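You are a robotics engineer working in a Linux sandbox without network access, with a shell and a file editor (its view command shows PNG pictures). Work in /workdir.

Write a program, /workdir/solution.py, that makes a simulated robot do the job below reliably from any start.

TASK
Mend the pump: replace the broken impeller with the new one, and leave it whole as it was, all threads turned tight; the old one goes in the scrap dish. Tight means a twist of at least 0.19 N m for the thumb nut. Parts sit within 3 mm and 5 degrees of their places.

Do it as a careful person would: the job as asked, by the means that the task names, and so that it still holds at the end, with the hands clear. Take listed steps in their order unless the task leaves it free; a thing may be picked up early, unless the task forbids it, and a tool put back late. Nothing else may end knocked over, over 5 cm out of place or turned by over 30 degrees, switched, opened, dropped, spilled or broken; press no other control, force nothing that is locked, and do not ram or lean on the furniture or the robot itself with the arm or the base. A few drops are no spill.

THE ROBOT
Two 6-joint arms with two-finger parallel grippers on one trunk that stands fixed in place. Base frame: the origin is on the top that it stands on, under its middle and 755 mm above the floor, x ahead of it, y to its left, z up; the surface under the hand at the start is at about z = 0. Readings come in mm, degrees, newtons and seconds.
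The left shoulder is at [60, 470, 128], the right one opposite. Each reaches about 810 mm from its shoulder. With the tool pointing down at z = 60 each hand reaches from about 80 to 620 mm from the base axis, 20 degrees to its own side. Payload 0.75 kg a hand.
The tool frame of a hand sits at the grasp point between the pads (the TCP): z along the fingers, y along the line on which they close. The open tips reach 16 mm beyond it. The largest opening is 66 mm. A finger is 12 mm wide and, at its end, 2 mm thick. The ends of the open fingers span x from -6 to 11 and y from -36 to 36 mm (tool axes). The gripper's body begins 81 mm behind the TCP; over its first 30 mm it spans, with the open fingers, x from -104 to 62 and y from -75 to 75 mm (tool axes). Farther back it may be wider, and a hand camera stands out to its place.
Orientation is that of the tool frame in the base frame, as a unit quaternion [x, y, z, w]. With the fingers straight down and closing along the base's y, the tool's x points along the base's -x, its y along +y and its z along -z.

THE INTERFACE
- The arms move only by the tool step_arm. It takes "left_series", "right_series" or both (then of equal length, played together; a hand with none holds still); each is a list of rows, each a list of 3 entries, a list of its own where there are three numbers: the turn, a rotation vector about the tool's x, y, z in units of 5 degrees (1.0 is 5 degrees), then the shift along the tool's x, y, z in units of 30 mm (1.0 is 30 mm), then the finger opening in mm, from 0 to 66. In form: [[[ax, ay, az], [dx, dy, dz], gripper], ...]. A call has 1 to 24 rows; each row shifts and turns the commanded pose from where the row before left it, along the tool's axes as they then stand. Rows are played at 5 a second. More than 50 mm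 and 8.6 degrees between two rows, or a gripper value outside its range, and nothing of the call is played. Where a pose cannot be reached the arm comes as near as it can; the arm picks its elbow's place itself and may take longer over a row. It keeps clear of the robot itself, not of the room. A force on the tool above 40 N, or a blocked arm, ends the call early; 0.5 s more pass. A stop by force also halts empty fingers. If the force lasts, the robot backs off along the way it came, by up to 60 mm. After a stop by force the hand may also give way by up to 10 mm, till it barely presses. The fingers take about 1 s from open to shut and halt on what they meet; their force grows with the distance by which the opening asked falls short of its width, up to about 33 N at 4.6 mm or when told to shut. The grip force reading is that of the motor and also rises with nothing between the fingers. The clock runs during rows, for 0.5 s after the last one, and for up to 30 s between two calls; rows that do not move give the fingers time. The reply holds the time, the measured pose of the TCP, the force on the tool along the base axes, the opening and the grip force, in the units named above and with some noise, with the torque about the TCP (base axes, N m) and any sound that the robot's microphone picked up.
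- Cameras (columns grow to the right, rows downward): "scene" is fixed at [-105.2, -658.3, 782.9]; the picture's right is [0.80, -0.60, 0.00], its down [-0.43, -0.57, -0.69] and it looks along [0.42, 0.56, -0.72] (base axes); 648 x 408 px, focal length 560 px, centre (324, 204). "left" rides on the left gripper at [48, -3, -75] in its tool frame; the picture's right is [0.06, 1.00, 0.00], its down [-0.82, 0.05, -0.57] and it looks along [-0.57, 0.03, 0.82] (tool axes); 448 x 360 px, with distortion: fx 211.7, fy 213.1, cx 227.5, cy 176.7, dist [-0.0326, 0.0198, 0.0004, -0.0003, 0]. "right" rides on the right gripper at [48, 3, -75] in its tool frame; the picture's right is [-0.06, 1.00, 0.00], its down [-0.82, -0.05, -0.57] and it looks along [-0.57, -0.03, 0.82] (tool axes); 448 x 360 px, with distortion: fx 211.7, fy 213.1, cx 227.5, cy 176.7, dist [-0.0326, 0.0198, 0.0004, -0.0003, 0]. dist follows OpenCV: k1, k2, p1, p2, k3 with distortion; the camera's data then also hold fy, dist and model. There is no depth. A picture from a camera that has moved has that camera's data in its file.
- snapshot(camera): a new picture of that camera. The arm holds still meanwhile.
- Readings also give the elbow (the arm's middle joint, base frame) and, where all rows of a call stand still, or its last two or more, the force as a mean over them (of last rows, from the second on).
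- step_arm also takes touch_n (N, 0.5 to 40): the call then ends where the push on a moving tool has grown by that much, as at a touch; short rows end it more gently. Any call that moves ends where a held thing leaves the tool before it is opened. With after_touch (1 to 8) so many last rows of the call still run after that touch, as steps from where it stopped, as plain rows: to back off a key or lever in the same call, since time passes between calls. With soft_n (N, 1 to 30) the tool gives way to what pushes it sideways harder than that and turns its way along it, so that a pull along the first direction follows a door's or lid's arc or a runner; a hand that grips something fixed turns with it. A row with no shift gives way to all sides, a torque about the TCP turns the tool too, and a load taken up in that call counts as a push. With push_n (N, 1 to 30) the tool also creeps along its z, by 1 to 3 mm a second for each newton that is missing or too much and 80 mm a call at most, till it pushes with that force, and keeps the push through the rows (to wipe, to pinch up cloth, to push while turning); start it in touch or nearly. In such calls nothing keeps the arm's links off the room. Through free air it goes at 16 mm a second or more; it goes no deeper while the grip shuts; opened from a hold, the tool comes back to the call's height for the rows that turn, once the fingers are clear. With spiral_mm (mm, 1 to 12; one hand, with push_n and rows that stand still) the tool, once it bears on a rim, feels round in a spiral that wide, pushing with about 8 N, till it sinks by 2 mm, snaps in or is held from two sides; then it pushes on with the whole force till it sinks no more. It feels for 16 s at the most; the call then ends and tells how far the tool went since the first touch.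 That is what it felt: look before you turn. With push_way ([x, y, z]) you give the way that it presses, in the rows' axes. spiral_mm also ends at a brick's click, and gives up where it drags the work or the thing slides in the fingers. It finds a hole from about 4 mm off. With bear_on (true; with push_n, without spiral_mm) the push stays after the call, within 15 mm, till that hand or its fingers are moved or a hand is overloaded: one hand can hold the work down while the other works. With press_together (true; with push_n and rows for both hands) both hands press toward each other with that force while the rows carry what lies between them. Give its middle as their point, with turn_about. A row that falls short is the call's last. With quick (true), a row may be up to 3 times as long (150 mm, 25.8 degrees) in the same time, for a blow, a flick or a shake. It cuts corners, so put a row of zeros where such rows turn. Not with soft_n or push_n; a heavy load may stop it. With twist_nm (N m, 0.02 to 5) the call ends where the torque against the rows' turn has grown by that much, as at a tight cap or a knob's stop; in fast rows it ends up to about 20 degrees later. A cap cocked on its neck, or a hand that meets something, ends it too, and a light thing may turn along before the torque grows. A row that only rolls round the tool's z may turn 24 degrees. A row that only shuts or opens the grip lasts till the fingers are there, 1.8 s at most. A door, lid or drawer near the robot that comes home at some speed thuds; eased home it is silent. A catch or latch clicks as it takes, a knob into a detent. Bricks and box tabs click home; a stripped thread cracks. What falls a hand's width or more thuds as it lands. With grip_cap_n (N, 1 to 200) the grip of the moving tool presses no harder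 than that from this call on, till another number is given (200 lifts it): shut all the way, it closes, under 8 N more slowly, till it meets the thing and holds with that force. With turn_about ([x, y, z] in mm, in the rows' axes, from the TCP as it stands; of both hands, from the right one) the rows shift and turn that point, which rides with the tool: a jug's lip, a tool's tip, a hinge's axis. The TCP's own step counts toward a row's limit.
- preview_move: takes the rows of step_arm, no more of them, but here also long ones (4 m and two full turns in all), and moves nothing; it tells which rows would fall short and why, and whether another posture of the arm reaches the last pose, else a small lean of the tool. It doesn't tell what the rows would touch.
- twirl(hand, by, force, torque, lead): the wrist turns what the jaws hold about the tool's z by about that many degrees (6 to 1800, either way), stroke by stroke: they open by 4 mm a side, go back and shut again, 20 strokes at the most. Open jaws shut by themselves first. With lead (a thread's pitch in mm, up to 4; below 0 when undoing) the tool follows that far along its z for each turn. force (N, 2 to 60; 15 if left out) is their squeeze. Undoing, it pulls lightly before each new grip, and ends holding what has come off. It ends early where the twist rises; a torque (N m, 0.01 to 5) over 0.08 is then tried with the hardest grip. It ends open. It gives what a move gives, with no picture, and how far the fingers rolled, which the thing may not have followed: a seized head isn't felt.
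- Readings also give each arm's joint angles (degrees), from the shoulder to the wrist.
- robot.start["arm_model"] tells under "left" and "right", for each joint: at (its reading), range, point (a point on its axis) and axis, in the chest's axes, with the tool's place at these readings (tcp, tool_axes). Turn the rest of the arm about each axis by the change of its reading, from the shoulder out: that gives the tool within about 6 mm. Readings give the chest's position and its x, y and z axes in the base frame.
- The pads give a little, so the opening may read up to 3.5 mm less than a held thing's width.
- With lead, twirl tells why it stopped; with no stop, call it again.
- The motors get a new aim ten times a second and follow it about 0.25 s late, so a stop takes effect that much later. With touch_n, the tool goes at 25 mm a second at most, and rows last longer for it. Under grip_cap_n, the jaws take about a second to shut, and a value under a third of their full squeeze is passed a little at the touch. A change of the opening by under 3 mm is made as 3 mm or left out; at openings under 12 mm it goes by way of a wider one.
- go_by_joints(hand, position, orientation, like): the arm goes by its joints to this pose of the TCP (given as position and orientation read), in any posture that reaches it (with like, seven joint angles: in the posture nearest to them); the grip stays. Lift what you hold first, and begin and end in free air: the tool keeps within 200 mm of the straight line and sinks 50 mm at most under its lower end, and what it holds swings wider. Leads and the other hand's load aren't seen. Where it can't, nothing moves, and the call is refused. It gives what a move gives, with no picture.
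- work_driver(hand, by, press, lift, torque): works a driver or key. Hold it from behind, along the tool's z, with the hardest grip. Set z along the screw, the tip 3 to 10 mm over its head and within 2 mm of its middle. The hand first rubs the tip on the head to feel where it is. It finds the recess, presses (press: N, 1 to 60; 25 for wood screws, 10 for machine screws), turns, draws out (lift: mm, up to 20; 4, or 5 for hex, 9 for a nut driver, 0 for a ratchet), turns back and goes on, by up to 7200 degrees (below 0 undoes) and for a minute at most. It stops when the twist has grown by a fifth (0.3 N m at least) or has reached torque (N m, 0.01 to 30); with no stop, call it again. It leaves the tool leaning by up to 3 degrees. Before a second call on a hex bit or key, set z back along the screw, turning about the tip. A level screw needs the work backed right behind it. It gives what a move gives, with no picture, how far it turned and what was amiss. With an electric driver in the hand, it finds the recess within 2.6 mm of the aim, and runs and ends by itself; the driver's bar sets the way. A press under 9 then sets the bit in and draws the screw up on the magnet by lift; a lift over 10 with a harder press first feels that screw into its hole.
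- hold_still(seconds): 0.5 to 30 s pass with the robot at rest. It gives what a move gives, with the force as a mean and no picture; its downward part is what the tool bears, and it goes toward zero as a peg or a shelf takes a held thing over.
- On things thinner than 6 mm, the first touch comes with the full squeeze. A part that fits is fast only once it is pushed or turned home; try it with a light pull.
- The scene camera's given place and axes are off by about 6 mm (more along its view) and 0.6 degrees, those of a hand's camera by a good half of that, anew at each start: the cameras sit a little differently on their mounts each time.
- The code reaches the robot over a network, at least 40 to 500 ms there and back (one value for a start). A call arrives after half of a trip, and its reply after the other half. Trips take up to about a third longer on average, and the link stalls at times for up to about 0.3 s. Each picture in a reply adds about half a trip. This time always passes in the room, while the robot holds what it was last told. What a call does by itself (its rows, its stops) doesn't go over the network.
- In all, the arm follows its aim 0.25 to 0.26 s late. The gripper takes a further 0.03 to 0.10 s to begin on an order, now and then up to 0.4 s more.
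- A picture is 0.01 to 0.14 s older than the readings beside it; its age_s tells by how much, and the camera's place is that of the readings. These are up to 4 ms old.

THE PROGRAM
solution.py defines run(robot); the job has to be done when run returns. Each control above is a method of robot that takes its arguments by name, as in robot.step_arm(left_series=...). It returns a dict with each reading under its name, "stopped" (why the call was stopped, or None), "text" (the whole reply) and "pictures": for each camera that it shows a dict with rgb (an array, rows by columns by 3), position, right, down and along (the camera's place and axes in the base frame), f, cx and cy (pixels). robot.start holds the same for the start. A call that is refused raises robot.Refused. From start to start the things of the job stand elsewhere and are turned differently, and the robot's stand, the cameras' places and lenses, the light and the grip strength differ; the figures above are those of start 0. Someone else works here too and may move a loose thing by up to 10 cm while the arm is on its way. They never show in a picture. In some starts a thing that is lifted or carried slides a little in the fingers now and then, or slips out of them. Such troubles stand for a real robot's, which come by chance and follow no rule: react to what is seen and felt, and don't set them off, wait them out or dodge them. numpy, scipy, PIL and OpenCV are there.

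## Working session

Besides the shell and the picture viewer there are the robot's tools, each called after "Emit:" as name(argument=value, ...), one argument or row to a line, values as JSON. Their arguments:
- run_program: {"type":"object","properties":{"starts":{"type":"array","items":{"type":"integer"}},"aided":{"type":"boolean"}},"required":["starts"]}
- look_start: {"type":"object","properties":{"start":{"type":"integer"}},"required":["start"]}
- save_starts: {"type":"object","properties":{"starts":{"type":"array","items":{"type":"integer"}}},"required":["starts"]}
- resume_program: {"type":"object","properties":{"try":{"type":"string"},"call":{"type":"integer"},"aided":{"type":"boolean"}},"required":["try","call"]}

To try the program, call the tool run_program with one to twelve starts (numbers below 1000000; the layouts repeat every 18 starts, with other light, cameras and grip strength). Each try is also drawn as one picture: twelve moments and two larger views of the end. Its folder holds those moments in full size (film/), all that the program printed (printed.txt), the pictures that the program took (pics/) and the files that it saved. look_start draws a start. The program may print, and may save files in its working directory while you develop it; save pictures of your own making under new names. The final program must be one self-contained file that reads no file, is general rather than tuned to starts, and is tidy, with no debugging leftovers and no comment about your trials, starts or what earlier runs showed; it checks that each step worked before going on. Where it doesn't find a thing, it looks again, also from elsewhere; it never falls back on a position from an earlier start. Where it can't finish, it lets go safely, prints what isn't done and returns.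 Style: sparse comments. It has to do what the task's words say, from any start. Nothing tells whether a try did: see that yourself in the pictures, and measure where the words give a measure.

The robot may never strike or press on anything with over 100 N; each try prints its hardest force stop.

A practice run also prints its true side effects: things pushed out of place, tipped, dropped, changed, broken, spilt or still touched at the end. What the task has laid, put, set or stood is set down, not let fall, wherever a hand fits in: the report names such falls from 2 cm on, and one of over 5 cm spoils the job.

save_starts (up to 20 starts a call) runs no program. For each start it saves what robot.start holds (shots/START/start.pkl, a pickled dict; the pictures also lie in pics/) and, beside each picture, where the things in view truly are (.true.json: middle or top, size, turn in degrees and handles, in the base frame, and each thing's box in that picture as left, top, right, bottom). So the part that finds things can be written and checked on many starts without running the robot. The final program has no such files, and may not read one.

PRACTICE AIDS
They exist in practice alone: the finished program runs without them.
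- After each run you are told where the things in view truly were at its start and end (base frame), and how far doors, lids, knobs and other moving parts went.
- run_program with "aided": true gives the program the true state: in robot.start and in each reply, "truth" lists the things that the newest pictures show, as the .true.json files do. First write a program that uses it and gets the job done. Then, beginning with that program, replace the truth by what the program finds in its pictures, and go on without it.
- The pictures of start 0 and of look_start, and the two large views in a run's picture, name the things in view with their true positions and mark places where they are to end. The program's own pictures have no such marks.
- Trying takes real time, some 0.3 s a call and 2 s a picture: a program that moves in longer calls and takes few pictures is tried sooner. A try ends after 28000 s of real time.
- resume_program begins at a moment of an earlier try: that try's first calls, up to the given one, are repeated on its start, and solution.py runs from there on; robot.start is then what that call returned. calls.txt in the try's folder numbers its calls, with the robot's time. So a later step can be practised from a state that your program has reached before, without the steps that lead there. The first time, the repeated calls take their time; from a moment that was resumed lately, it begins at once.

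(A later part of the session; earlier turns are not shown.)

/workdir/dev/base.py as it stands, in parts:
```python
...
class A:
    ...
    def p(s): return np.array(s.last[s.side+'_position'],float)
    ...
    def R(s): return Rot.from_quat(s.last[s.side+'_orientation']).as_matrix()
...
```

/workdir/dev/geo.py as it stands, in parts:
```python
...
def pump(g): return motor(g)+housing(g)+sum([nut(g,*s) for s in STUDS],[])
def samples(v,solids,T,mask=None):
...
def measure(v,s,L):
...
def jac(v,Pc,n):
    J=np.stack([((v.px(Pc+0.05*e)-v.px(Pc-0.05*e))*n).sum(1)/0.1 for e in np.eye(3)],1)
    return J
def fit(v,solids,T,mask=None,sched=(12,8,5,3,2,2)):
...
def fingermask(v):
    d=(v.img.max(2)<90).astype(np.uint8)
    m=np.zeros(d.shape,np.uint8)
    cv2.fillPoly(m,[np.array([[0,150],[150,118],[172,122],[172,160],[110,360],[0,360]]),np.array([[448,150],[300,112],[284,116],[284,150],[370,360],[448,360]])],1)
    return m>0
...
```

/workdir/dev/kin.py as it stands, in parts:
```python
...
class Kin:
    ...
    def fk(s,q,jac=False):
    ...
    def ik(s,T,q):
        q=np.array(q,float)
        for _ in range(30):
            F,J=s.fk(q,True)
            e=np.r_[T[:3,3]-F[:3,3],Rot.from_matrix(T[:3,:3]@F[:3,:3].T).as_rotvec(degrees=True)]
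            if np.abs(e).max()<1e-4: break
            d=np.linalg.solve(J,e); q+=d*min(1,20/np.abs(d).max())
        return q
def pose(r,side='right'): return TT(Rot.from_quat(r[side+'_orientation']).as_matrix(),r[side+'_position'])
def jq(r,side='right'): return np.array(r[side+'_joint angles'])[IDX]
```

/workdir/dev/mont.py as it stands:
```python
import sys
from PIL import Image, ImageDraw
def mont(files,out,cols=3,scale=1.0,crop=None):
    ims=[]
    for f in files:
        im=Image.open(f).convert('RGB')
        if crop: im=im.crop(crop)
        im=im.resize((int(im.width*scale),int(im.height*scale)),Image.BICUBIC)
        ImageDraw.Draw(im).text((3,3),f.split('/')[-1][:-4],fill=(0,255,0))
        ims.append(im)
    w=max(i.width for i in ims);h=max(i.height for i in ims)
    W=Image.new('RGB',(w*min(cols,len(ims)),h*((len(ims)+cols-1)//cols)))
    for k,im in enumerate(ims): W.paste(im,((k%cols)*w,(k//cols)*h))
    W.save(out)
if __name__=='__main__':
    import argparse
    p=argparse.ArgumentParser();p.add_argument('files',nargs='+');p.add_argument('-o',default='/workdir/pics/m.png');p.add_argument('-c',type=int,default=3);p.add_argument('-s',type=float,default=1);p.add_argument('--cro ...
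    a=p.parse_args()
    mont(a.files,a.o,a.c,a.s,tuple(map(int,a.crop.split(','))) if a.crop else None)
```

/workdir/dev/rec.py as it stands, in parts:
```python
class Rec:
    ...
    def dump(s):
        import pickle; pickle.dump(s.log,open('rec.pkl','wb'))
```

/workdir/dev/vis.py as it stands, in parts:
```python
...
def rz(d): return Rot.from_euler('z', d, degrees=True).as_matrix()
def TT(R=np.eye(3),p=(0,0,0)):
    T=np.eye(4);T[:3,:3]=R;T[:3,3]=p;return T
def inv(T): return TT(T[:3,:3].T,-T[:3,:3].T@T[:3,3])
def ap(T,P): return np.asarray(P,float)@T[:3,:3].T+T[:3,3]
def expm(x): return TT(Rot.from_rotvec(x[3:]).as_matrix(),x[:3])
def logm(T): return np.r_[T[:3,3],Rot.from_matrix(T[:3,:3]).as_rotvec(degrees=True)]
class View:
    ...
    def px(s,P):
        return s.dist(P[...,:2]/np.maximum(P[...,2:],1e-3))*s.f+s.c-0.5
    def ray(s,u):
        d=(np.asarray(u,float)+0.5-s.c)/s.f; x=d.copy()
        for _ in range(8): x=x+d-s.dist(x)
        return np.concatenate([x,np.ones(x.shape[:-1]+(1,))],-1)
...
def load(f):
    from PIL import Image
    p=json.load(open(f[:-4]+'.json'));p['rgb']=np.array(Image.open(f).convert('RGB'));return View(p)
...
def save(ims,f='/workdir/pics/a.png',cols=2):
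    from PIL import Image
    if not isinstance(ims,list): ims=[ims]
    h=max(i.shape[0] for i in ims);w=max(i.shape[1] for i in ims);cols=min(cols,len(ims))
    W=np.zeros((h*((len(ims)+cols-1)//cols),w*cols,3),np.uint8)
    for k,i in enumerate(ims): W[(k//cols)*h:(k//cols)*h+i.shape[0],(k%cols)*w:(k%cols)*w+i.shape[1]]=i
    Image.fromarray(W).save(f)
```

View /workdir/pics/a.png

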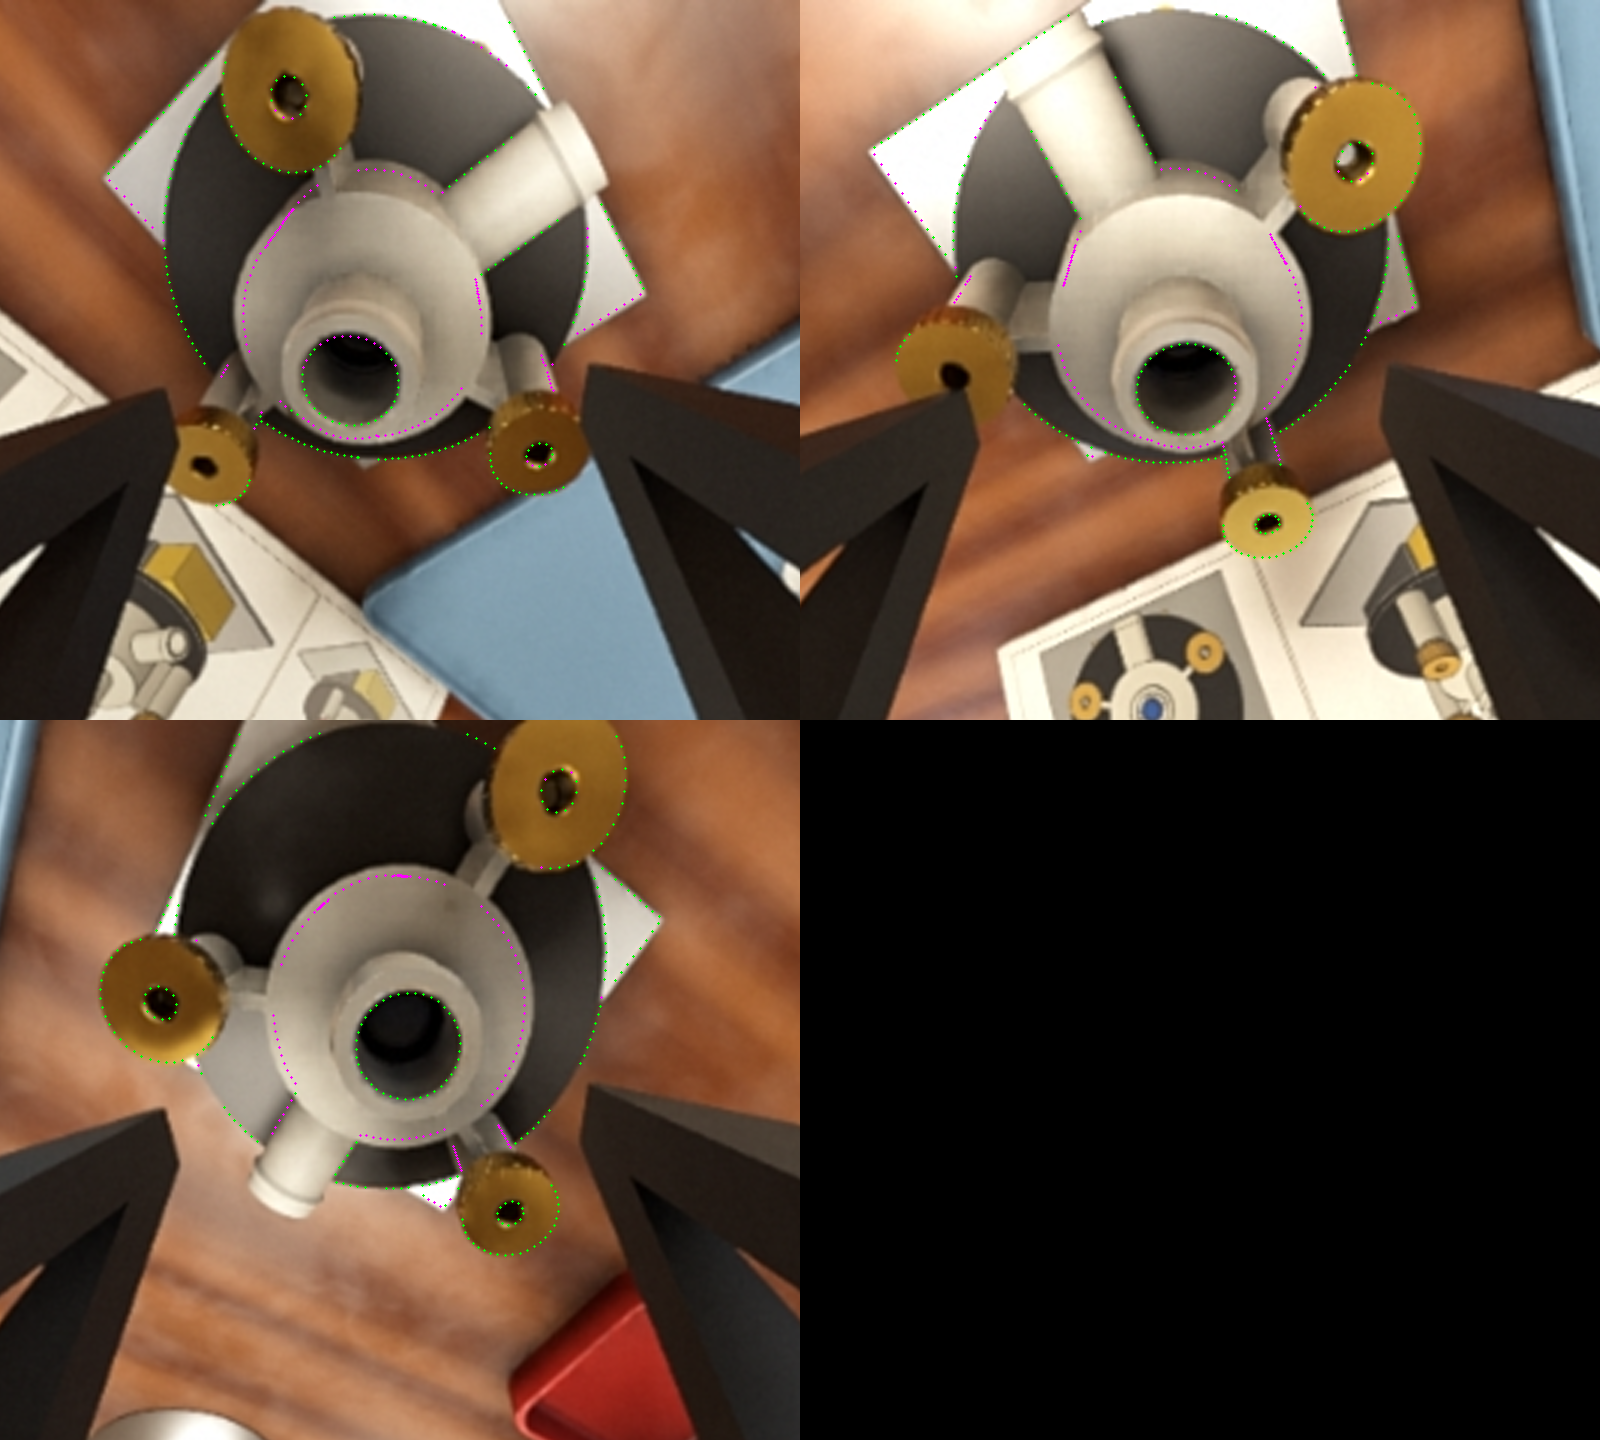

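```bash
cd /workdir/dev; cat > ba.py <<'EOF'
from geo import *
def norm(solids,s):
    Q=np.zeros_like(s['P'])
    for k in np.unique(s['K']):
        o=solids[k];m=s['K']==k;p=ap(inv(o['T']),s['P'][m])
        Q[m]=np.c_[p[:,:2]/o['r'],(p[:,2]-o['z'][0])/(o['z'][1]-o['z'][0])] if o['kind']=='c' else (p-o['lo'])/(o['hi']-o['lo'])
    return Q
def denorm(solids,K,Q):
    P=np.zeros_like(Q)
    for k in np.unique(K):
        o=solids[k];m=K==k;q=Q[m]
        P[m]=ap(o['T'],np.c_[q[:,:2]*o['r'],o['z'][0]+q[:,2]*(o['z'][1]-o['z'][0])] if o['kind']=='c' else o['lo']+q*(o['hi']-o['lo']))
    return P
def bundle(views,model,g,free,sched=(4,3,2,2),extra=True,verbose=True,fixpose=False):
    """views: list of [v,T,mask]"""
    g=dict(g)
    for L in sched:
        n=len(free)+4; H=np.zeros((n,n)); b=np.zeros(n); R=[]
        S0=model(g); Sk=[model({**g,k:g[k]+0.05}) for k in free]
        for V in views:
            v,T,mask=V[:3]
            if fixpose:
                s=measure(v,samples(v,S0,T,mask),L)
            else:
                T,s=fit(v,S0,T,mask,(L,)); V[1]=T
            if len(s['w'])<5: continue
            Pc=ap(T,s['P']); r=((v.px(Pc)-s['m'])*s['n']).sum(1); J=jac(v,Pc,s['n']); c=Pc.mean(0)
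            Jp=np.c_[J,np.cross(Pc-c,J)]; Q=norm(S0,s)
            Jg=np.stack([(((denorm(S,s['K'],Q)-s['P'])@T[:3,:3].T)*J).sum(1)/0.05 for S in Sk],1)
            Jg=np.c_[Jg,s['n'],((s['u']-v.c)*s['n']).sum(1)/100,s['dl']/100]
            w=s['w']/(1+(r/(L*0.25))**2)
            A=np.linalg.inv(Jp.T@(w[:,None]*Jp)+1e-6*np.eye(6))*(not fixpose); B=Jg.T@(w[:,None]*Jp)
            H+=Jg.T@(w[:,None]*Jg)-B@A@B.T; b+=Jg.T@(w*r)-B@A@(Jp.T@(w*r)); R.append(r[(s['w']>.5)&(np.abs(r)<1.5)])
        reg=np.r_[[.3]*len(free),[1e-3 if extra else 1e9]*3,1e-3]
        x=-np.linalg.solve(H+np.diag(reg),b)
        for k,d in zip(free,x): g[k]=round(g[k]+d,2)
        if verbose: print(L,'rms',np.concatenate(R).std().round(3),len(np.concatenate(R)),'dc,df%,bias',x[-4:],{k:float(g[k]) for k in free})
    print('sd',dict(zip(free,np.sqrt(np.diag(np.linalg.inv(H+np.diag(reg))))[:len(free)].round(2).tolist())))
    return g
EOF
cat > t4.py <<'EOF'
from ba import *
out=pickle.load(open('t3.pkl','rb'))
g=dict(G);g['body_r']=31.5
for run in out:
    L=pickle.load(open(f'../runs/{run}/rec.pkl','rb'))
    views=[]
    for i,T in out[run]:
        if i<76 and i>4: continue
        v=View(L[i][2]['pictures']['right']); views.append([v,T,fingermask(v)])
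    for extra in (False,True):
        g2=bundle(views,pump,g,[k for k in g if k not in('nut_z','out_x','nut_t')],sched=(4,3,2,2,2),extra=extra)
EOF
python3 t4.py | grep -v '^[43] '
```

```text
2 rms 0.28 14936 dc,df%,bias [ 0.   -0.    0.   -0.09] {'pl_x': 67.82, 'pl_y': 74.43, 'pl_z': 7.02, 'fl_r': 63.0, 'fl_z': 56.0, 'fl_t': 5.33, 'nut_r': 12.69, 'nut_h': 3.33, 'body_r': 31.99, 'body_z': 96.51, 'in_r': 15.53, 'in_h': 10.99, 'in_z': 123.79, 'post_r': 9.15, 'out_r': 10.64, 'out_z': 76.9}
2 rms 0.278 14937 dc,df%,bias [ 0.   -0.    0.   -0.09] {'pl_x': 67.83, 'pl_y': 74.44, 'pl_z': 7.0, 'fl_r': 63.0, 'fl_z': 55.99, 'fl_t': 5.34, 'nut_r': 12.69, 'nut_h': 3.33, 'body_r': 32.0, 'body_z': 96.52, 'in_r': 15.54, 'in_h': 10.98, 'in_z': 123.8, 'post_r': 9.16, 'out_r': 10.64, 'out_z': 76.91}
2 rms 0.276 14941 dc,df%,bias [ 0.   -0.    0.   -0.09] {'pl_x': 67.83, 'pl_y': 74.45, 'pl_z': 6.99, 'fl_r': 63.0, 'fl_z': 55.99, 'fl_t': 5.33, 'nut_r': 12.69, 'nut_h': 3.33, 'body_r': 32.0, 'body_z': 96.52, 'in_r': 15.54, 'in_h': 10.98, 'in_z': 123.8, 'post_r': 9.16, 'out_r': 10.64, 'out_z': 76.91}
sd {'pl_x': 0.1, 'pl_y': 0.12, 'pl_z': 0.34, 'fl_r': 0.07, 'fl_z': 0.19, 'fl_t': 0.44, 'nut_r': 0.02, 'nut_h': 0.03, 'body_r': 0.03, 'body_z': 0.11, 'in_r': 0.07, 'in_h': 0.03, 'in_z': 0.1, 'post_r': 0.04, 'out_r': 0.03, 'out_z': 0.16}
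2 rms 0.277 14960 dc,df%,bias [ 0.2  -0.49 -0.1  -0.09] {'pl_x': 67.92, 'pl_y': 74.52, 'pl_z': 6.95, 'fl_r': 63.03, 'fl_z': 56.03, 'fl_t': 5.39, 'nut_r': 12.69, 'nut_h': 3.32, 'body_r': 32.01, 'body_z': 96.54, 'in_r': 15.54, 'in_h': 10.97, 'in_z': 123.81, 'post_r': 9.15, 'out_r': 10.66, 'out_z': 76.86}
2 rms 0.274 14961 dc,df%,bias [ 0.2  -0.5  -0.1  -0.09] {'pl_x': 67.92, 'pl_y': 74.53, 'pl_z': 6.94, 'fl_r': 63.03, 'fl_z': 56.02, 'fl_t': 5.4, 'nut_r': 12.69, 'nut_h': 3.32, 'body_r': 32.01, 'body_z': 96.54, 'in_r': 15.54, 'in_h': 10.97, 'in_z': 123.81, 'post_r': 9.16, 'out_r': 10.66, 'out_z': 76.86}
2 rms 0.274 14962 dc,df%,bias [ 0.21 -0.5  -0.1  -0.09] {'pl_x': 67.93, 'pl_y': 74.53, 'pl_z': 6.93, 'fl_r': 63.03, 'fl_z': 56.02, 'fl_t': 5.4, 'nut_r': 12.69, 'nut_h': 3.32, 'body_r': 32.01, 'body_z': 96.54, 'in_r': 15.54, 'in_h': 10.97, 'in_z': 123.81, 'post_r': 9.16, 'out_r': 10.66, 'out_z': 76.86}
sd {'pl_x': 0.13, 'pl_y': 0.14, 'pl_z': 0.34, 'fl_r': 0.07, 'fl_z': 0.2, 'fl_t': 0.44, 'nut_r': 0.02, 'nut_h': 0.03, 'body_r': 0.04, 'body_z': 0.11, 'in_r': 0.08, 'in_h': 0.03, 'in_z': 0.1, 'post_r': 0.04, 'out_r': 0.04, 'out_z': 0.17}
2 rms 0.409 15794 dc,df%,bias [-0.   -0.    0.   -0.21] {'pl_x': 67.61, 'pl_y': 74.55, 'pl_z': 6.69, 'fl_r': 63.16, 'fl_z': 55.59, 'fl_t': 4.3, 'nut_r': 12.67, 'nut_h': 3.44, 'body_r': 31.93, 'body_z': 96.18, 'in_r': 15.21, 'in_h': 11.19, 'in_z': 124.04, 'post_r': 9.09, 'out_r': 10.64, 'out_z': 76.55}
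2 rms 0.405 15782 dc,df%,bias [-0.   -0.    0.   -0.21] {'pl_x': 67.61, 'pl_y': 74.54, 'pl_z': 6.72, 'fl_r': 63.16, 'fl_z': 55.59, 'fl_t': 4.3, 'nut_r': 12.67, 'nut_h': 3.45, 'body_r': 31.93, 'body_z': 96.17, 'in_r': 15.2, 'in_h': 11.2, 'in_z': 124.06, 'post_r': 9.1, 'out_r': 10.64, 'out_z': 76.54}
2 rms 0.408 15779 dc,df%,bias [-0.   -0.    0.   -0.21] {'pl_x': 67.61, 'pl_y': 74.54, 'pl_z': 6.73, 'fl_r': 63.16, 'fl_z': 55.59, 'fl_t': 4.31, 'nut_r': 12.67, 'nut_h': 3.45, 'body_r': 31.93, 'body_z': 96.17, 'in_r': 15.2, 'in_h': 11.21, 'in_z': 124.07, 'post_r': 9.1, 'out_r': 10.64, 'out_z': 76.54}
sd {'pl_x': 0.12, 'pl_y': 0.13, 'pl_z': 0.37, 'fl_r': 0.07, 'fl_z': 0.19, 'fl_t': 0.45, 'nut_r': 0.02, 'nut_h': 0.03, 'body_r': 0.04, 'body_z': 0.11, 'in_r': 0.08, 'in_h': 0.03, 'in_z': 0.1, 'post_r': 0.04, 'out_r': 0.04, 'out_z': 0.17}
2 rms 0.393 15782 dc,df%,bias [ 0.   -1.17  0.2  -0.19] {'pl_x': 67.75, 'pl_y': 74.64, 'pl_z': 6.72, 'fl_r': 63.2, 'fl_z': 55.62, 'fl_t': 4.21, 'nut_r': 12.7, 'nut_h': 3.41, 'body_r': 31.91, 'body_z': 96.38, 'in_r': 15.21, 'in_h': 11.15, 'in_z': 124.2, 'post_r': 9.08, 'out_r': 10.65, 'out_z': 76.76}
2 rms 0.39 15787 dc,df%,bias [ 0.01 -1.2   0.17 -0.19] {'pl_x': 67.77, 'pl_y': 74.65, 'pl_z': 6.71, 'fl_r': 63.2, 'fl_z': 55.61, 'fl_t': 4.2, 'nut_r': 12.7, 'nut_h': 3.42, 'body_r': 31.92, 'body_z': 96.37, 'in_r': 15.2, 'in_h': 11.16, 'in_z': 124.22, 'post_r': 9.09, 'out_r': 10.65, 'out_z': 76.75}
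2 rms 0.39 15794 dc,df%,bias [ 0.01 -1.22  0.16 -0.19] {'pl_x': 67.78, 'pl_y': 74.66, 'pl_z': 6.71, 'fl_r': 63.2, 'fl_z': 55.61, 'fl_t': 4.2, 'nut_r': 12.7, 'nut_h': 3.43, 'body_r': 31.92, 'body_z': 96.37, 'in_r': 15.19, 'in_h': 11.17, 'in_z': 124.22, 'post_r': 9.09, 'out_r': 10.65, 'out_z': 76.74}
sd {'pl_x': 0.15, 'pl_y': 0.16, 'pl_z': 0.37, 'fl_r': 0.08, 'fl_z': 0.19, 'fl_t': 0.45, 'nut_r': 0.02, 'nut_h': 0.03, 'body_r': 0.04, 'body_z': 0.12, 'in_r': 0.08, 'in_h': 0.03, 'in_z': 0.11, 'post_r': 0.05, 'out_r': 0.04, 'out_z': 0.18}
```

```bash
cd /workdir/dev; sed -i 's/^G=dict.*/G=dict(pl_x=68,pl_y=75,pl_z=6,fl_r=63,fl_z=56,fl_t=6,nut_r=12.6,nut_z=112,nut_t=9,nut_h=3.35,body_r=32,body_z=96,in_r=15,in_h=11,in_z=124,post_r=9,out_r=10.5,out_z=76.5,out_x=63)/' geo.py
cat > t5.py <<'EOF'
from ba import *
from kin import *
out=pickle.load(open('t3.pkl','rb'))
D={}
for run,p0 in (('004_start7',[360,-110,-4]),('004_start0',[229,-112,11])):
    L=pickle.load(open(f'../runs/{run}/rec.pkl','rb'))
    K=Kin(L[0][2],'right'); data=[]
    for i,T in out[run]:
        v=View(L[i][2]['pictures']['right']); T,s=fit(v,pump(G),T,fingermask(v),(3,2,2))
        last=L[i-1][2]; Tt=pose(last); X=inv(Tt)@v.T
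        if not data: X0=X; print(logm(X0))
        q=K.ik(v.T@inv(X0),jq(last))
        data.append((i,q,T,s['P'][(s['w']>.5)][::5],v))
    D[run]=(K,X0,data,p0)
pickle.dump(D,open('t5.pkl','wb'))
EOF
python3 t5.py
cat > t6.py <<'EOF'
from ba import *
from kin import *
import sys
D=pickle.load(open('t5.pkl','rb'))
for run,(K,X0,data,p0) in D.items():
    def grav(q):
        T,J=K.fk(q,True); return J[2]*180/np.pi/300
    def pred(x,q):
        g=grav(q)
        dq=x[:6].copy(); dq[1]+=x[15]*g[1]; dq[2]+=x[16]*g[2]; 
        return TT(p=x[17:20])@K.fk(q+dq)@X0@expm(np.r_[x[6:9],np.radians(x[9:12])]), TT(rz(p0[2]+x[14]),[p0[0]+x[12],p0[1]+x[13],0])
    def res(x):
        o=[]
        for i,q,T,P,v in data:
            Tc,Tp=pred(x,q); e=logm(inv(Tp@inv(T)@inv(X0))@Tc@inv(X0)); o.append(e*[1,1,1,3,3,3])
        return np.r_[np.concatenate(o),x[:6]/10,x[6:9]/5,x[9:12],x[12:15]*2,x[15:17]/5,x[17:20]/10]
    r=least_squares(res,np.zeros(20)); x=r.x
    print(run,'dq',x[:6],'cam',x[6:12],'pump',x[12:15],'g',x[15:17],'base',x[17:])
    for i,q,T,P,v in data:
        Tc,Tp=pred(x,q); Tt=Tp@inv(T)@inv(X0); Tm=Tc@inv(X0)
        qa=K.ik(Tt,q); qb=K.ik(Tm,q)
        if run==sys.argv[1]: print(i,np.round(q,1),'dp',Tt[:3,3]-Tm[:3,3],'dq',qa-qb)
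EOF
python3 t6.py 004_start7
```

```text
[ 48.5    2.55 -74.31 -26.86 -28.44  90.11]
[ 47.04   2.6  -74.18 -26.91 -28.55  90.19]
004_start7 dq [ 1.51  0.41 -0.69 -3.74 -3.87 -0.66] cam [ 0.82  3.82 -1.39 -0.12  0.02 -0.03] pump [ 0.03 -0.    0.22] g [-0.1  0. ] base [-13.46   0.58   1.57]
2 [49.6 11.2 75.1  0.1 94.2  0.1] dp [ 0.34  0.26 -0.23] dq [ 0.02  0.21 -0.26 -0.08  0.23  0.03]
4 [50.1 18.7 74.8  0.1 87.1  0.2] dp [-0.02 -0.09 -0.08] dq [ 0.   -0.02  0.05 -0.02 -0.04  0.03]
8 [50.2 20.3 72.5  0.1 87.4  0.3] dp [0.1  0.   0.12] dq [-0.02  0.02 -0.05  0.03  0.04 -0.02]
12 [50.2 21.6 70.2  0.1 88.4  0.3] dp [ 0.1  -0.16  0.02] dq [-0.02 -0.03  0.05  0.01 -0.04 -0.06]
16 [50.3 21.6 71.5 -0.1 87.9  0.3] dp [ 0.21  0.09 -0.03] dq [-0.02  0.02 -0.02  0.02 -0.03 -0.03]
20 [50.3 21.3 73.5 -0.1 87.   0.3] dp [-0.05  0.12  0.31] dq [ 0.04  0.01 -0.08 -0.05  0.07  0.07]
24 [50.3 19.9 75.4 -0.2 86.5  0.3] dp [0.08 0.06 0.3 ] dq [ 0.    0.02 -0.09 -0.02  0.08  0.01]
28 [50.3 19.8 74.7 -0.1 86.5  0.3] dp [-0.05 -0.33  0.07] dq [-0.02 -0.11  0.15 -0.   -0.11  0.05]
32 [51.  19.8 74.3 -0.2 86.8  1.1] dp [ 0.01 -0.22  0.05] dq [-0.03 -0.06  0.08  0.04 -0.05 -0.  ]
36 [51.8 19.7 74.4 -0.2 86.7  1.8] dp [ 0.22 -0.04 -0.05] dq [-0.05  0.01 -0.01  0.06 -0.02  0.01]
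40 [51.4 19.7 74.2 -0.2 86.8  1.5] dp [0.   0.03 0.07] dq [-0.01 -0.02  0.02  0.02 -0.04  0.02]
44 [50.6 19.8 74.1 -0.2 86.8  0.8] dp [-0.11 -0.04  0.31] dq [ 0.   -0.05  0.01  0.01  0.    0.03]
48 [49.9 19.8 74.  -0.2 86.9  0.1] dp [ 0.09  0.18 -0.06] dq [-0.01  0.04 -0.05  0.03  0.    0.01]
52 [50.3 19.8 73.9 -0.2 86.9  0.4] dp [-0.25 -0.05  0.03] dq [ 0.02 -0.07  0.11 -0.   -0.08  0.05]
56 [50.3 19.8 73.4 -0.2 87.8  0.4] dp [-0.18  0.22  0.11] dq [ 0.04 -0.02  0.   -0.02 -0.02  0.04]
60 [50.4 19.8 72.3 -0.2 88.8  0.4] dp [-0.03 -0.05  0.32] dq [-0.02  0.   -0.06  0.05  0.08  0.03]
64 [50.4 19.8 72.5 -0.2 88.3  0.4] dp [ 0.02 -0.28 -0.06] dq [-0.04 -0.06  0.1   0.04 -0.06 -0.02]
68 [50.4 19.7 73.8 -0.2 87.   0.4] dp [ 0.1   0.05 -0.11] dq [-0.01  0.02 -0.01  0.   -0.02  0.01]
72 [50.4 19.8 74.5 -0.2 86.1  0.4] dp [-0.17 -0.08  0.06] dq [-0.   -0.04  0.05  0.03 -0.02  0.  ]
76 [50.4 19.8 74.4 -0.2 86.7  0.4] dp [ 0.   -0.2  -0.01] dq [-0.02 -0.05  0.08  0.01 -0.05  0.01]
78 [50.4 19.8 74.  -0.2 86.9 40.1] dp [-0.14 -0.03  0.11] dq [ 0.03 -0.08  0.1  -0.04 -0.09 -0.05]
80 [50.3 19.7 74.  -0.2 86.9 80. ] dp [ 0.09 -0.26 -0.03] dq [-0.04 -0.08  0.12  0.02 -0.11 -0.12]
82 [ 50.3  19.7  74.1  -0.1  86.9 120. ] dp [ 0.17 -0.18  0.09] dq [-0.07 -0.03  0.02  0.08 -0.02 -0.33]
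84 [50.3 19.7 73.9 -0.2 87.1 80.6] dp [-0.06  0.07 -0.01] dq [-0.   -0.05  0.08  0.03 -0.1  -0.01]
86 [50.3 19.8 73.8 -0.2 87.  40.6] dp [-0.35  0.09 -0.07] dq [ 0.05 -0.09  0.15 -0.02 -0.15  0.01]
88 [50.3 19.7 73.9 -0.1 87.   0.7] dp [-0.01  0.04  0.15] dq [-0.    0.01 -0.05  0.01  0.04  0.08]
90 [ 50.4  19.7  73.9  -0.1  87.  -39.4] dp [ 0.08  0.08 -0.08] dq [-0.02 -0.04  0.08  0.03 -0.13 -0.01]
92 [ 50.4  19.7  74.   -0.1  86.8 -79.3] dp [0.15 0.04 0.15] dq [-0.03  0.08 -0.15  0.03  0.15  0.03]
94 [  50.3   19.6   74.1   -0.    87.  -119.1] dp [-0.03  0.11 -0.25] dq [ 0.01  0.06 -0.04  0.01  0.04 -0.05]
96 [  50.3   19.6   74.1   -0.1   87.  -159.4] dp [-0.05 -0.14  0.08] dq [-0.02 -0.09  0.12  0.04 -0.11 -0.04]
98 [  50.3   19.6   74.    -0.    86.8 -120. ] dp [ 0.04 -0.03 -0.2 ] dq [-0.03  0.03 -0.01  0.05  0.02 -0.13]
100 [ 50.4  19.7  74.   -0.   86.8 -79.8] dp [0.23 0.01 0.11] dq [-0.04  0.13 -0.22  0.04  0.23 -0.18]
102 [ 50.3  19.7  73.9  -0.   87.  -40.1] dp [-0.23  0.13 -0.17] dq [ 0.03 -0.1   0.18 -0.01 -0.21 -0.03]
104 [50.3 19.8 73.7 -0.1 87.   0.2] dp [-0.16 -0.1   0.04] dq [ 0.01 -0.08  0.12  0.01 -0.1  -0.06]
106 [48.4 19.9 73.6  4.6 87.1 -1.9] dp [ 0.2  -0.02 -0.09] dq [ 0.01  0.03 -0.03 -0.07  0.01  0.04]
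108 [46.2 20.  73.5  9.4 87.3 -4.2] dp [-0.04 -0.05 -0.15] dq [ 0.03  0.01  0.01 -0.08  0.01  0.05]
110 [48.  19.9 73.7  5.2 87.1 -2.3] dp [-0.09 -0.04  0.1 ] dq [-0.    0.   -0.02  0.02  0.05  0.03]
112 [50.2 19.8 73.9  0.3 86.9  0. ] dp [-0.07 -0.01 -0.02] dq [-0.03 -0.02  0.03  0.07 -0.02 -0.01]
114 [52.3 19.6 74.1 -4.7 86.8  2.5] dp [ 0.02  0.24 -0.03] dq [-0.03  0.04 -0.07  0.1   0.02 -0.04]
116 [54.5 19.5 74.2 -9.7 86.9  5. ] dp [-0.25  0.26 -0.17] dq [ 0.02 -0.04  0.08  0.06 -0.12  0.07]
118 [52.7 19.7 74.  -5.2 87.2  2.9] dp [ 0.16 -0.04 -0.  ] dq [-0.02 -0.01  0.01  0.01 -0.03 -0.  ]
120 [50.6 19.7 73.8 -0.4 87.3  0.7] dp [ 0.2   0.01 -0.1 ] dq [-0.    0.    0.02 -0.05 -0.05  0.01]
122 [50.5 22.6 68.9 -0.2 93.2  0.6] dp [ 0.14 -0.12 -0.13] dq [-0.03 -0.01  0.03  0.02 -0.03 -0.03]
124 [ 50.3  27.   62.4  -0.  100.7   0.5] dp [ 0.    0.   -0.26] dq [ 0.03  0.01  0.03 -0.08 -0.03 -0.04]
126 [50.3 25.1 67.6  0.1 94.2  0.5] dp [ 0.03 -0.12  0.18] dq [ 0.03  0.08 -0.15 -0.1   0.2   0.01]
128 [50.2 21.  73.5  0.1 87.3  0.4] dp [-0.05  0.45 -0.19] dq [ 0.06  0.13 -0.17 -0.06  0.12  0.09]
130 [50.2 17.7 78.7  0.1 80.7  0.4] dp [0.02 0.38 0.21] dq [ 0.05  0.06 -0.13 -0.05  0.07  0.08]
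132 [50.2 14.1 84.2  0.1 73.6  0.3] dp [-0.04 -0.01  0.07] dq [ 0.   -0.02  0.02  0.01 -0.01  0.03]
134 [50.3 15.1 80.1 -0.  79.6  0.5] dp [-0.02 -0.28 -0.48] dq [-0.02 -0.08  0.21  0.01 -0.19  0.01]
136 [50.3 18.8 74.7 -0.2 86.5  0.6] dp [ 0.21 -0.02 -0.27] dq [-0.05 -0.    0.05  0.07 -0.09 -0.01]
138 [56.6 13.8 84.3 -0.2 83.5  6.7] dp [0.44 0.13 0.45] dq [-0.12  0.09 -0.23  0.18  0.19 -0.13]
140 [45.2 11.8 86.7 -0.1 83.  -4.5] dp [-0.21  0.51 -0.23] dq [ 0.16  0.2  -0.22 -0.21  0.26  0.14]
142 [51.4  4.4 96.3 -0.2 80.7  1.6] dp [ 0.09 -0.11 -0.03] dq [ 0.05 -0.03  0.05 -0.14 -0.06  0.11]
144 [42.3 13.8 81.9 -0.1 84.2 -7.5] dp [-0.51  0.02 -0.76] dq [ 0.11 -0.08  0.27 -0.14 -0.22  0.05]
146 [58.6 16.6 78.  -0.2 85.4  8.7] dp [ 0.02 -0.27 -0.1 ] dq [-0.06 -0.06  0.11  0.08 -0.08 -0.05]
148 [ 53.   -6.4 108.7  -0.2  78.8   3.2] dp [-0.5   0.2   0.15] dq [ 0.15  0.01 -0.04 -0.1   0.1   0.22]
150 [50.5 19.1 66.5 -0.1 94.4  0.8] dp [-0.21 -0.49  0.05] dq [-0.04 -0.1   0.13  0.06 -0.01  0.01]
152 [51.5  4.  81.1 -0.2 95.7  1.6] dp [-0.05  0.09  0.25] dq [ 0.03  0.03 -0.09 -0.04  0.09  0.04]
166 [51.6  3.6 81.4  0.  96.2  1.6] dp [ 0.19 -0.03  0.53] dq [ 0.    0.12 -0.25 -0.06  0.26  0.05]
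004_start0 dq [ 1.11  0.55 -0.86 -2.26  2.    1.78] cam [-2.5   1.48 -0.21  0.4   0.15  0.23] pump [-0.01  0.   -0.09] g [ 0.09 -0.39] base [ 5.59 -0.05  0.94]
```

```bash
cd /workdir/dev
python3 - <<'EOF'
from vis import *
L=pickle.load(open('../runs/004_start7/rec.pkl','rb'))
ims=[]
for i in (152,154,156,158,160,164):
    v=View(L[i][2]['pictures']['right']); print(L[i-1][2]['right_grip_width'])
    g=(255*(v.img/255)**0.6).astype(np.uint8)
    ims.append(cv2.resize(g,None,fx=1.2,fy=1.2,interpolation=cv2.INTER_CUBIC))
save(ims,cols=3)
EOF
```

```text
66.0
49.9
40.0
30.1
20.1
0.0
```

View /workdir/pics/a.png

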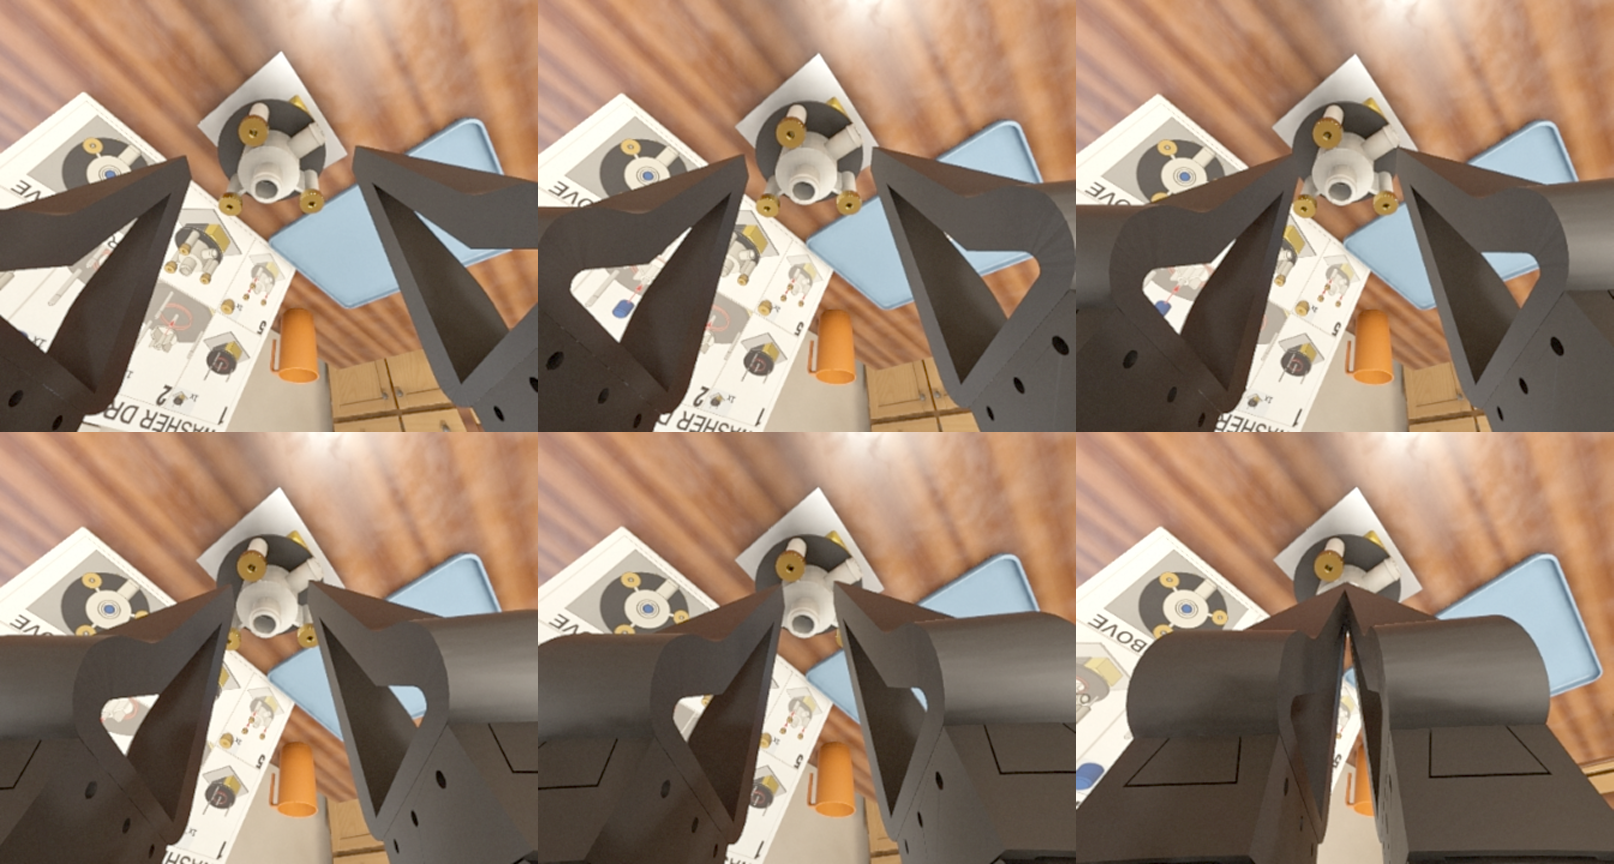

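```bash
cd /workdir/dev; python3 - <<'EOF'
from vis import *
ims=[]
for run,idx in (('004_start7',(152,156)),('004_start0',(152,156))):
  L=pickle.load(open(f'../runs/{run}/rec.pkl','rb'))
  for i in idx:
    v=View(L[i][2]['pictures']['right'])
    g=(255*(v.img/255)**0.6).astype(np.uint8)[110:200,130:330]
    ims.append(cv2.resize(g,None,fx=4,fy=4,interpolation=cv2.INTER_CUBIC))
save(ims,cols=2)
# many starts: finger overlay
ims=[]
for s in range(18):
    v=load(f'../shots/{s}/pics/000_right.png'); ims.append((255*(v.img/255)**0.6).astype(np.uint8)[100:360:2,::2])
save(ims,'/workdir/pics/b.png',cols=6)
EOF
```

```text
(no output)
```

View /workdir/pics/a.png

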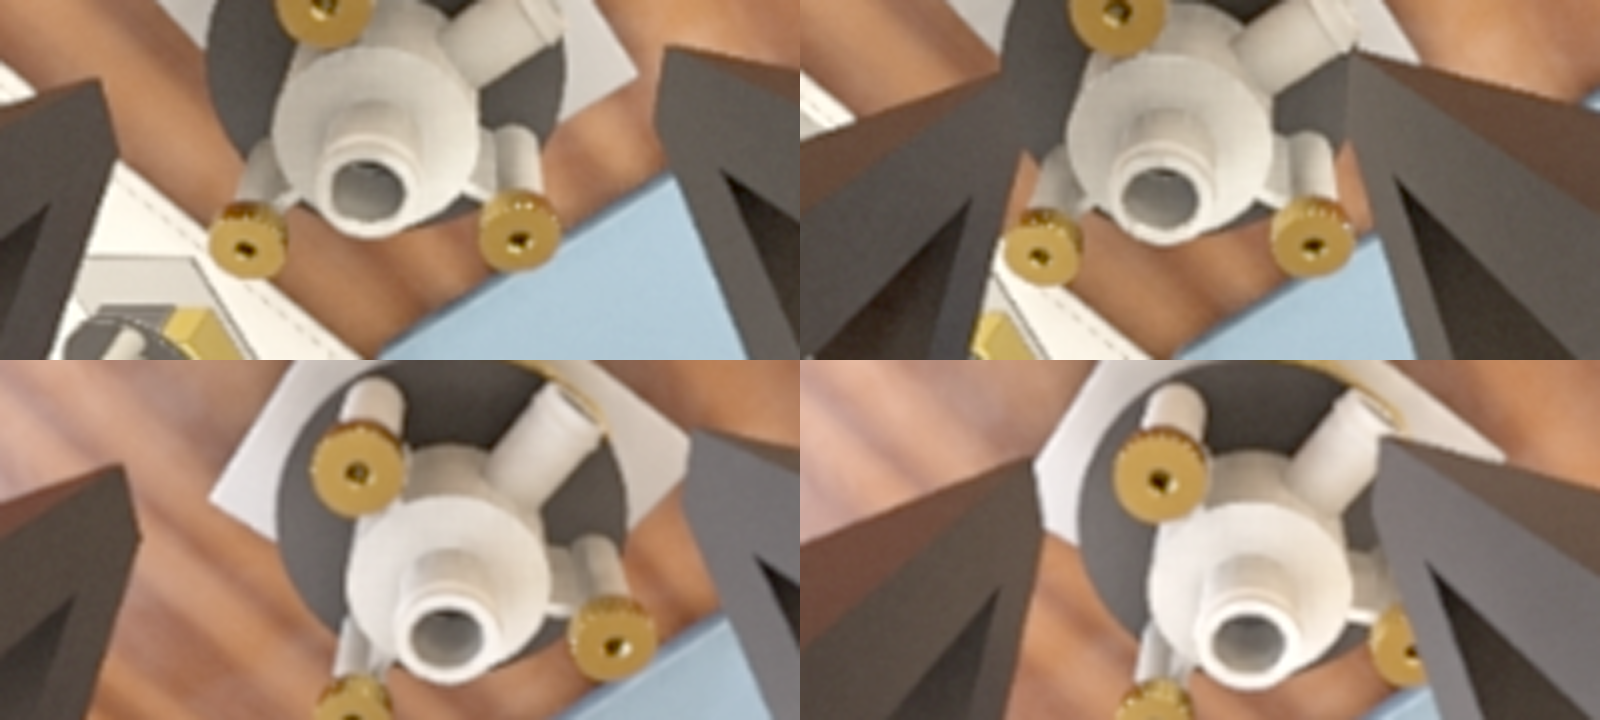

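View /workdir/pics/b.png

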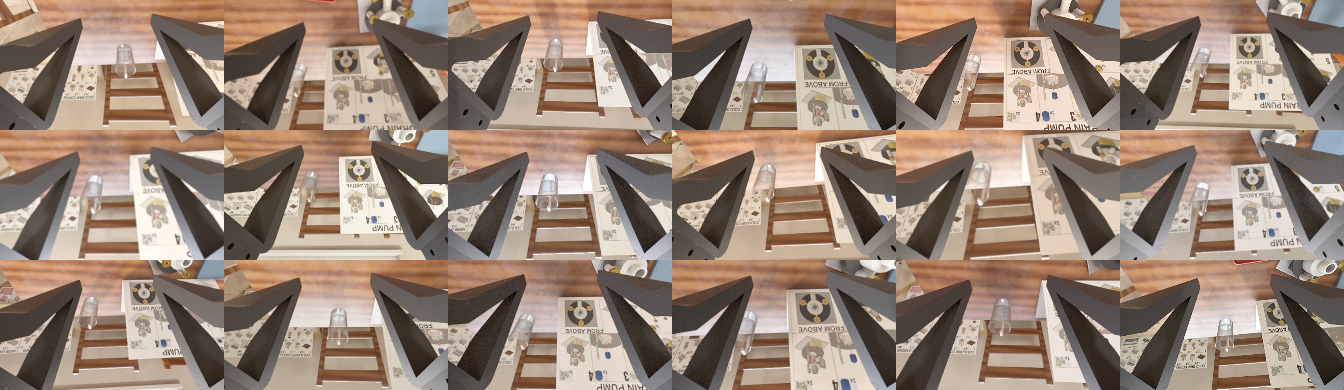

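```bash
cd /workdir/dev; cat > t7.py <<'EOF'
from ba import *
from kin import *
D=pickle.load(open('t5.pkl','rb'))
cam={'004_start7':[0.82,3.82,-1.39,-0.12,0.02,-0.03],'004_start0':[-2.5,1.48,-0.21,0.4,0.15,0.23]}
X={r:D[r][1]@expm(np.r_[cam[r][:3],np.radians(cam[r][3:])]) for r in cam}
for r in X: print(logm(X[r]))
v=D['004_start7'][2][0][4]
def tool(run,u,z=None,y=None):
    d=X[run][:3,:3]@v.ray(np.array(u)); o=X[run][:3,3]
    t=(z-o[2])/d[2] if y is None else (y-o[1])/d[1]
    return o+t*d
for run,pts in (('004_start7',[(100,78),(118,158),(667,45),(657,125)]),('004_start0',[(123,104),(140,180),(693,68),(684,148)])):
    for p in pts:
        u=(np.array(p)+.5)/4-.5+[130,110]
        print(run,u,tool(run,u,z=16),tool(run,u,y=33*np.sign(u[0]-227)))
EOF
python3 t7.py
```

```text
[ 46.13   3.24 -77.64 -26.96 -28.52  90.05]
[ 46.1    0.04 -75.2  -26.79 -28.07  90.44]
004_start7 [154.62 129.12] [  9.07 -32.94  16.  ] [  9.01 -33.    16.17]
004_start7 [159.12 149.12] [ -1.43 -33.33  16.  ] [ -1.   -33.    15.17]
004_start7 [296.38 120.88] [ 9.3  33.09 16.  ] [ 9.41 33.   15.71]
004_start7 [293.88 140.88] [-0.75 33.16 16.  ] [-0.5  33.   15.51]
004_start0 [160.38 135.62] [  7.68 -32.88  16.  ] [  7.53 -33.    16.34]
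004_start0 [164.62 154.62] [ -2.3  -33.17  16.  ] [ -2.05 -33.    15.55]
004_start0 [302.88 126.62] [ 7.92 32.66 16.  ] [ 7.52 33.   16.96]
004_start0 [300.62 146.62] [-2.15 32.98 16.  ] [-2.19 33.   16.07]
```

```bash
cd /workdir/dev; cat > t8.py <<'EOF'
from ba import *
from kin import *
D=pickle.load(open('t5.pkl','rb'))
cam={'004_start7':[0.82,3.82,-1.39,-0.12,0.02,-0.03],'004_start0':[-2.5,1.48,-0.21,0.4,0.15,0.23]}
X={r:D[r][1]@expm(np.r_[cam[r][:3],np.radians(cam[r][3:])]) for r in cam}
# hand-picked in the 1.2x montage of start 7: (opening, side, pixel)
L=pickle.load(open('../runs/004_start7/rec.pkl','rb'));v=View(L[152][2]['pictures']['right'])
def tri(obs):
    def res(p):
        return np.concatenate([v.px(ap(inv(X['004_start7']),[p[0],s*(p[1]+w/2),p[2]]))-((np.array(u)+.5)/1.2-.5) for w,s,u in obs])
    r=least_squares(res,[0,0,0]); return r.x,np.abs(r.fun).max()
print('heel',tri([(66,-1,(120,390)),(49.9,-1,(689-538,392)),(40,-1,(1247-1076,392)),(66,1,(444,388)),(49.9,1,(951-538,388)),(40,1,(1469-1076,390))]))
print('window tip',tri([(66,-1,(168,193)),(49.9,-1,(729-538,192)),(40,-1,(1284-1076,190)),(66,1,(373,183)),(49.9,1,(887-538,184)),(40,1,(1412-1076,185))]))
print('window heel',tri([(66,-1,(96,393)),(49.9,-1,(669-538,393)),(66,1,(461,384)),(49.9,1,(962-538,385)),(40,1,(1479-1076,385))]))
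print('shoulder',tri([(49.9,-1,(575-538,208)),(40,-1,(1160-1076,207)),(30.1,-1,(130,636-432)),(49.9,1,(1032-538,187)),(40,1,(1538-1076,187)),(30.1,1,(422,621-432))]))
print('notch',tri([(66,-1,(74,216)),(49.9,-1,(645-538,215)),(40,-1,(1205-1076,213)),(66,1,(467,191)),(49.9,1,(971-538,194)),(40,1,(1488-1076,195))]))
def segs(x,w):
    A,B,Dd,C=x.reshape(4,3); out=[]
    for s in (-1,1):
        f=lambda p:np.array([p[0],s*(p[1]+w/2),p[2]])
        for a,b,t0,t1,n in ((A,B,.2,.8,6),(B,Dd,.05,.9,30),(A,C,.08,.7,20)):
            out.append((f(a)+np.linspace(t0,t1,n)[:,None]*(f(b)-f(a)),f(b)-f(a)))
    return out
x=np.array([8.5,0,16,-1.7,0,16,-8,1,-40,20,15,-30.])
EOF
python3 t8.py
```

```text
heel (array([-33.42,  11.09, -49.35]), np.float64(4.28489676356088))
window tip (array([ 3.85,  1.48, -3.78]), np.float64(1.2978617620565274))
window heel (array([-19.86,   8.8 , -53.85]), np.float64(0.7026949091509209))
shoulder (array([ 26.35,   8.24, -45.74]), np.float64(19.989990168965818))
notch (array([ 13.72,  13.3 , -28.43]), np.float64(2.8698656847088557))
```

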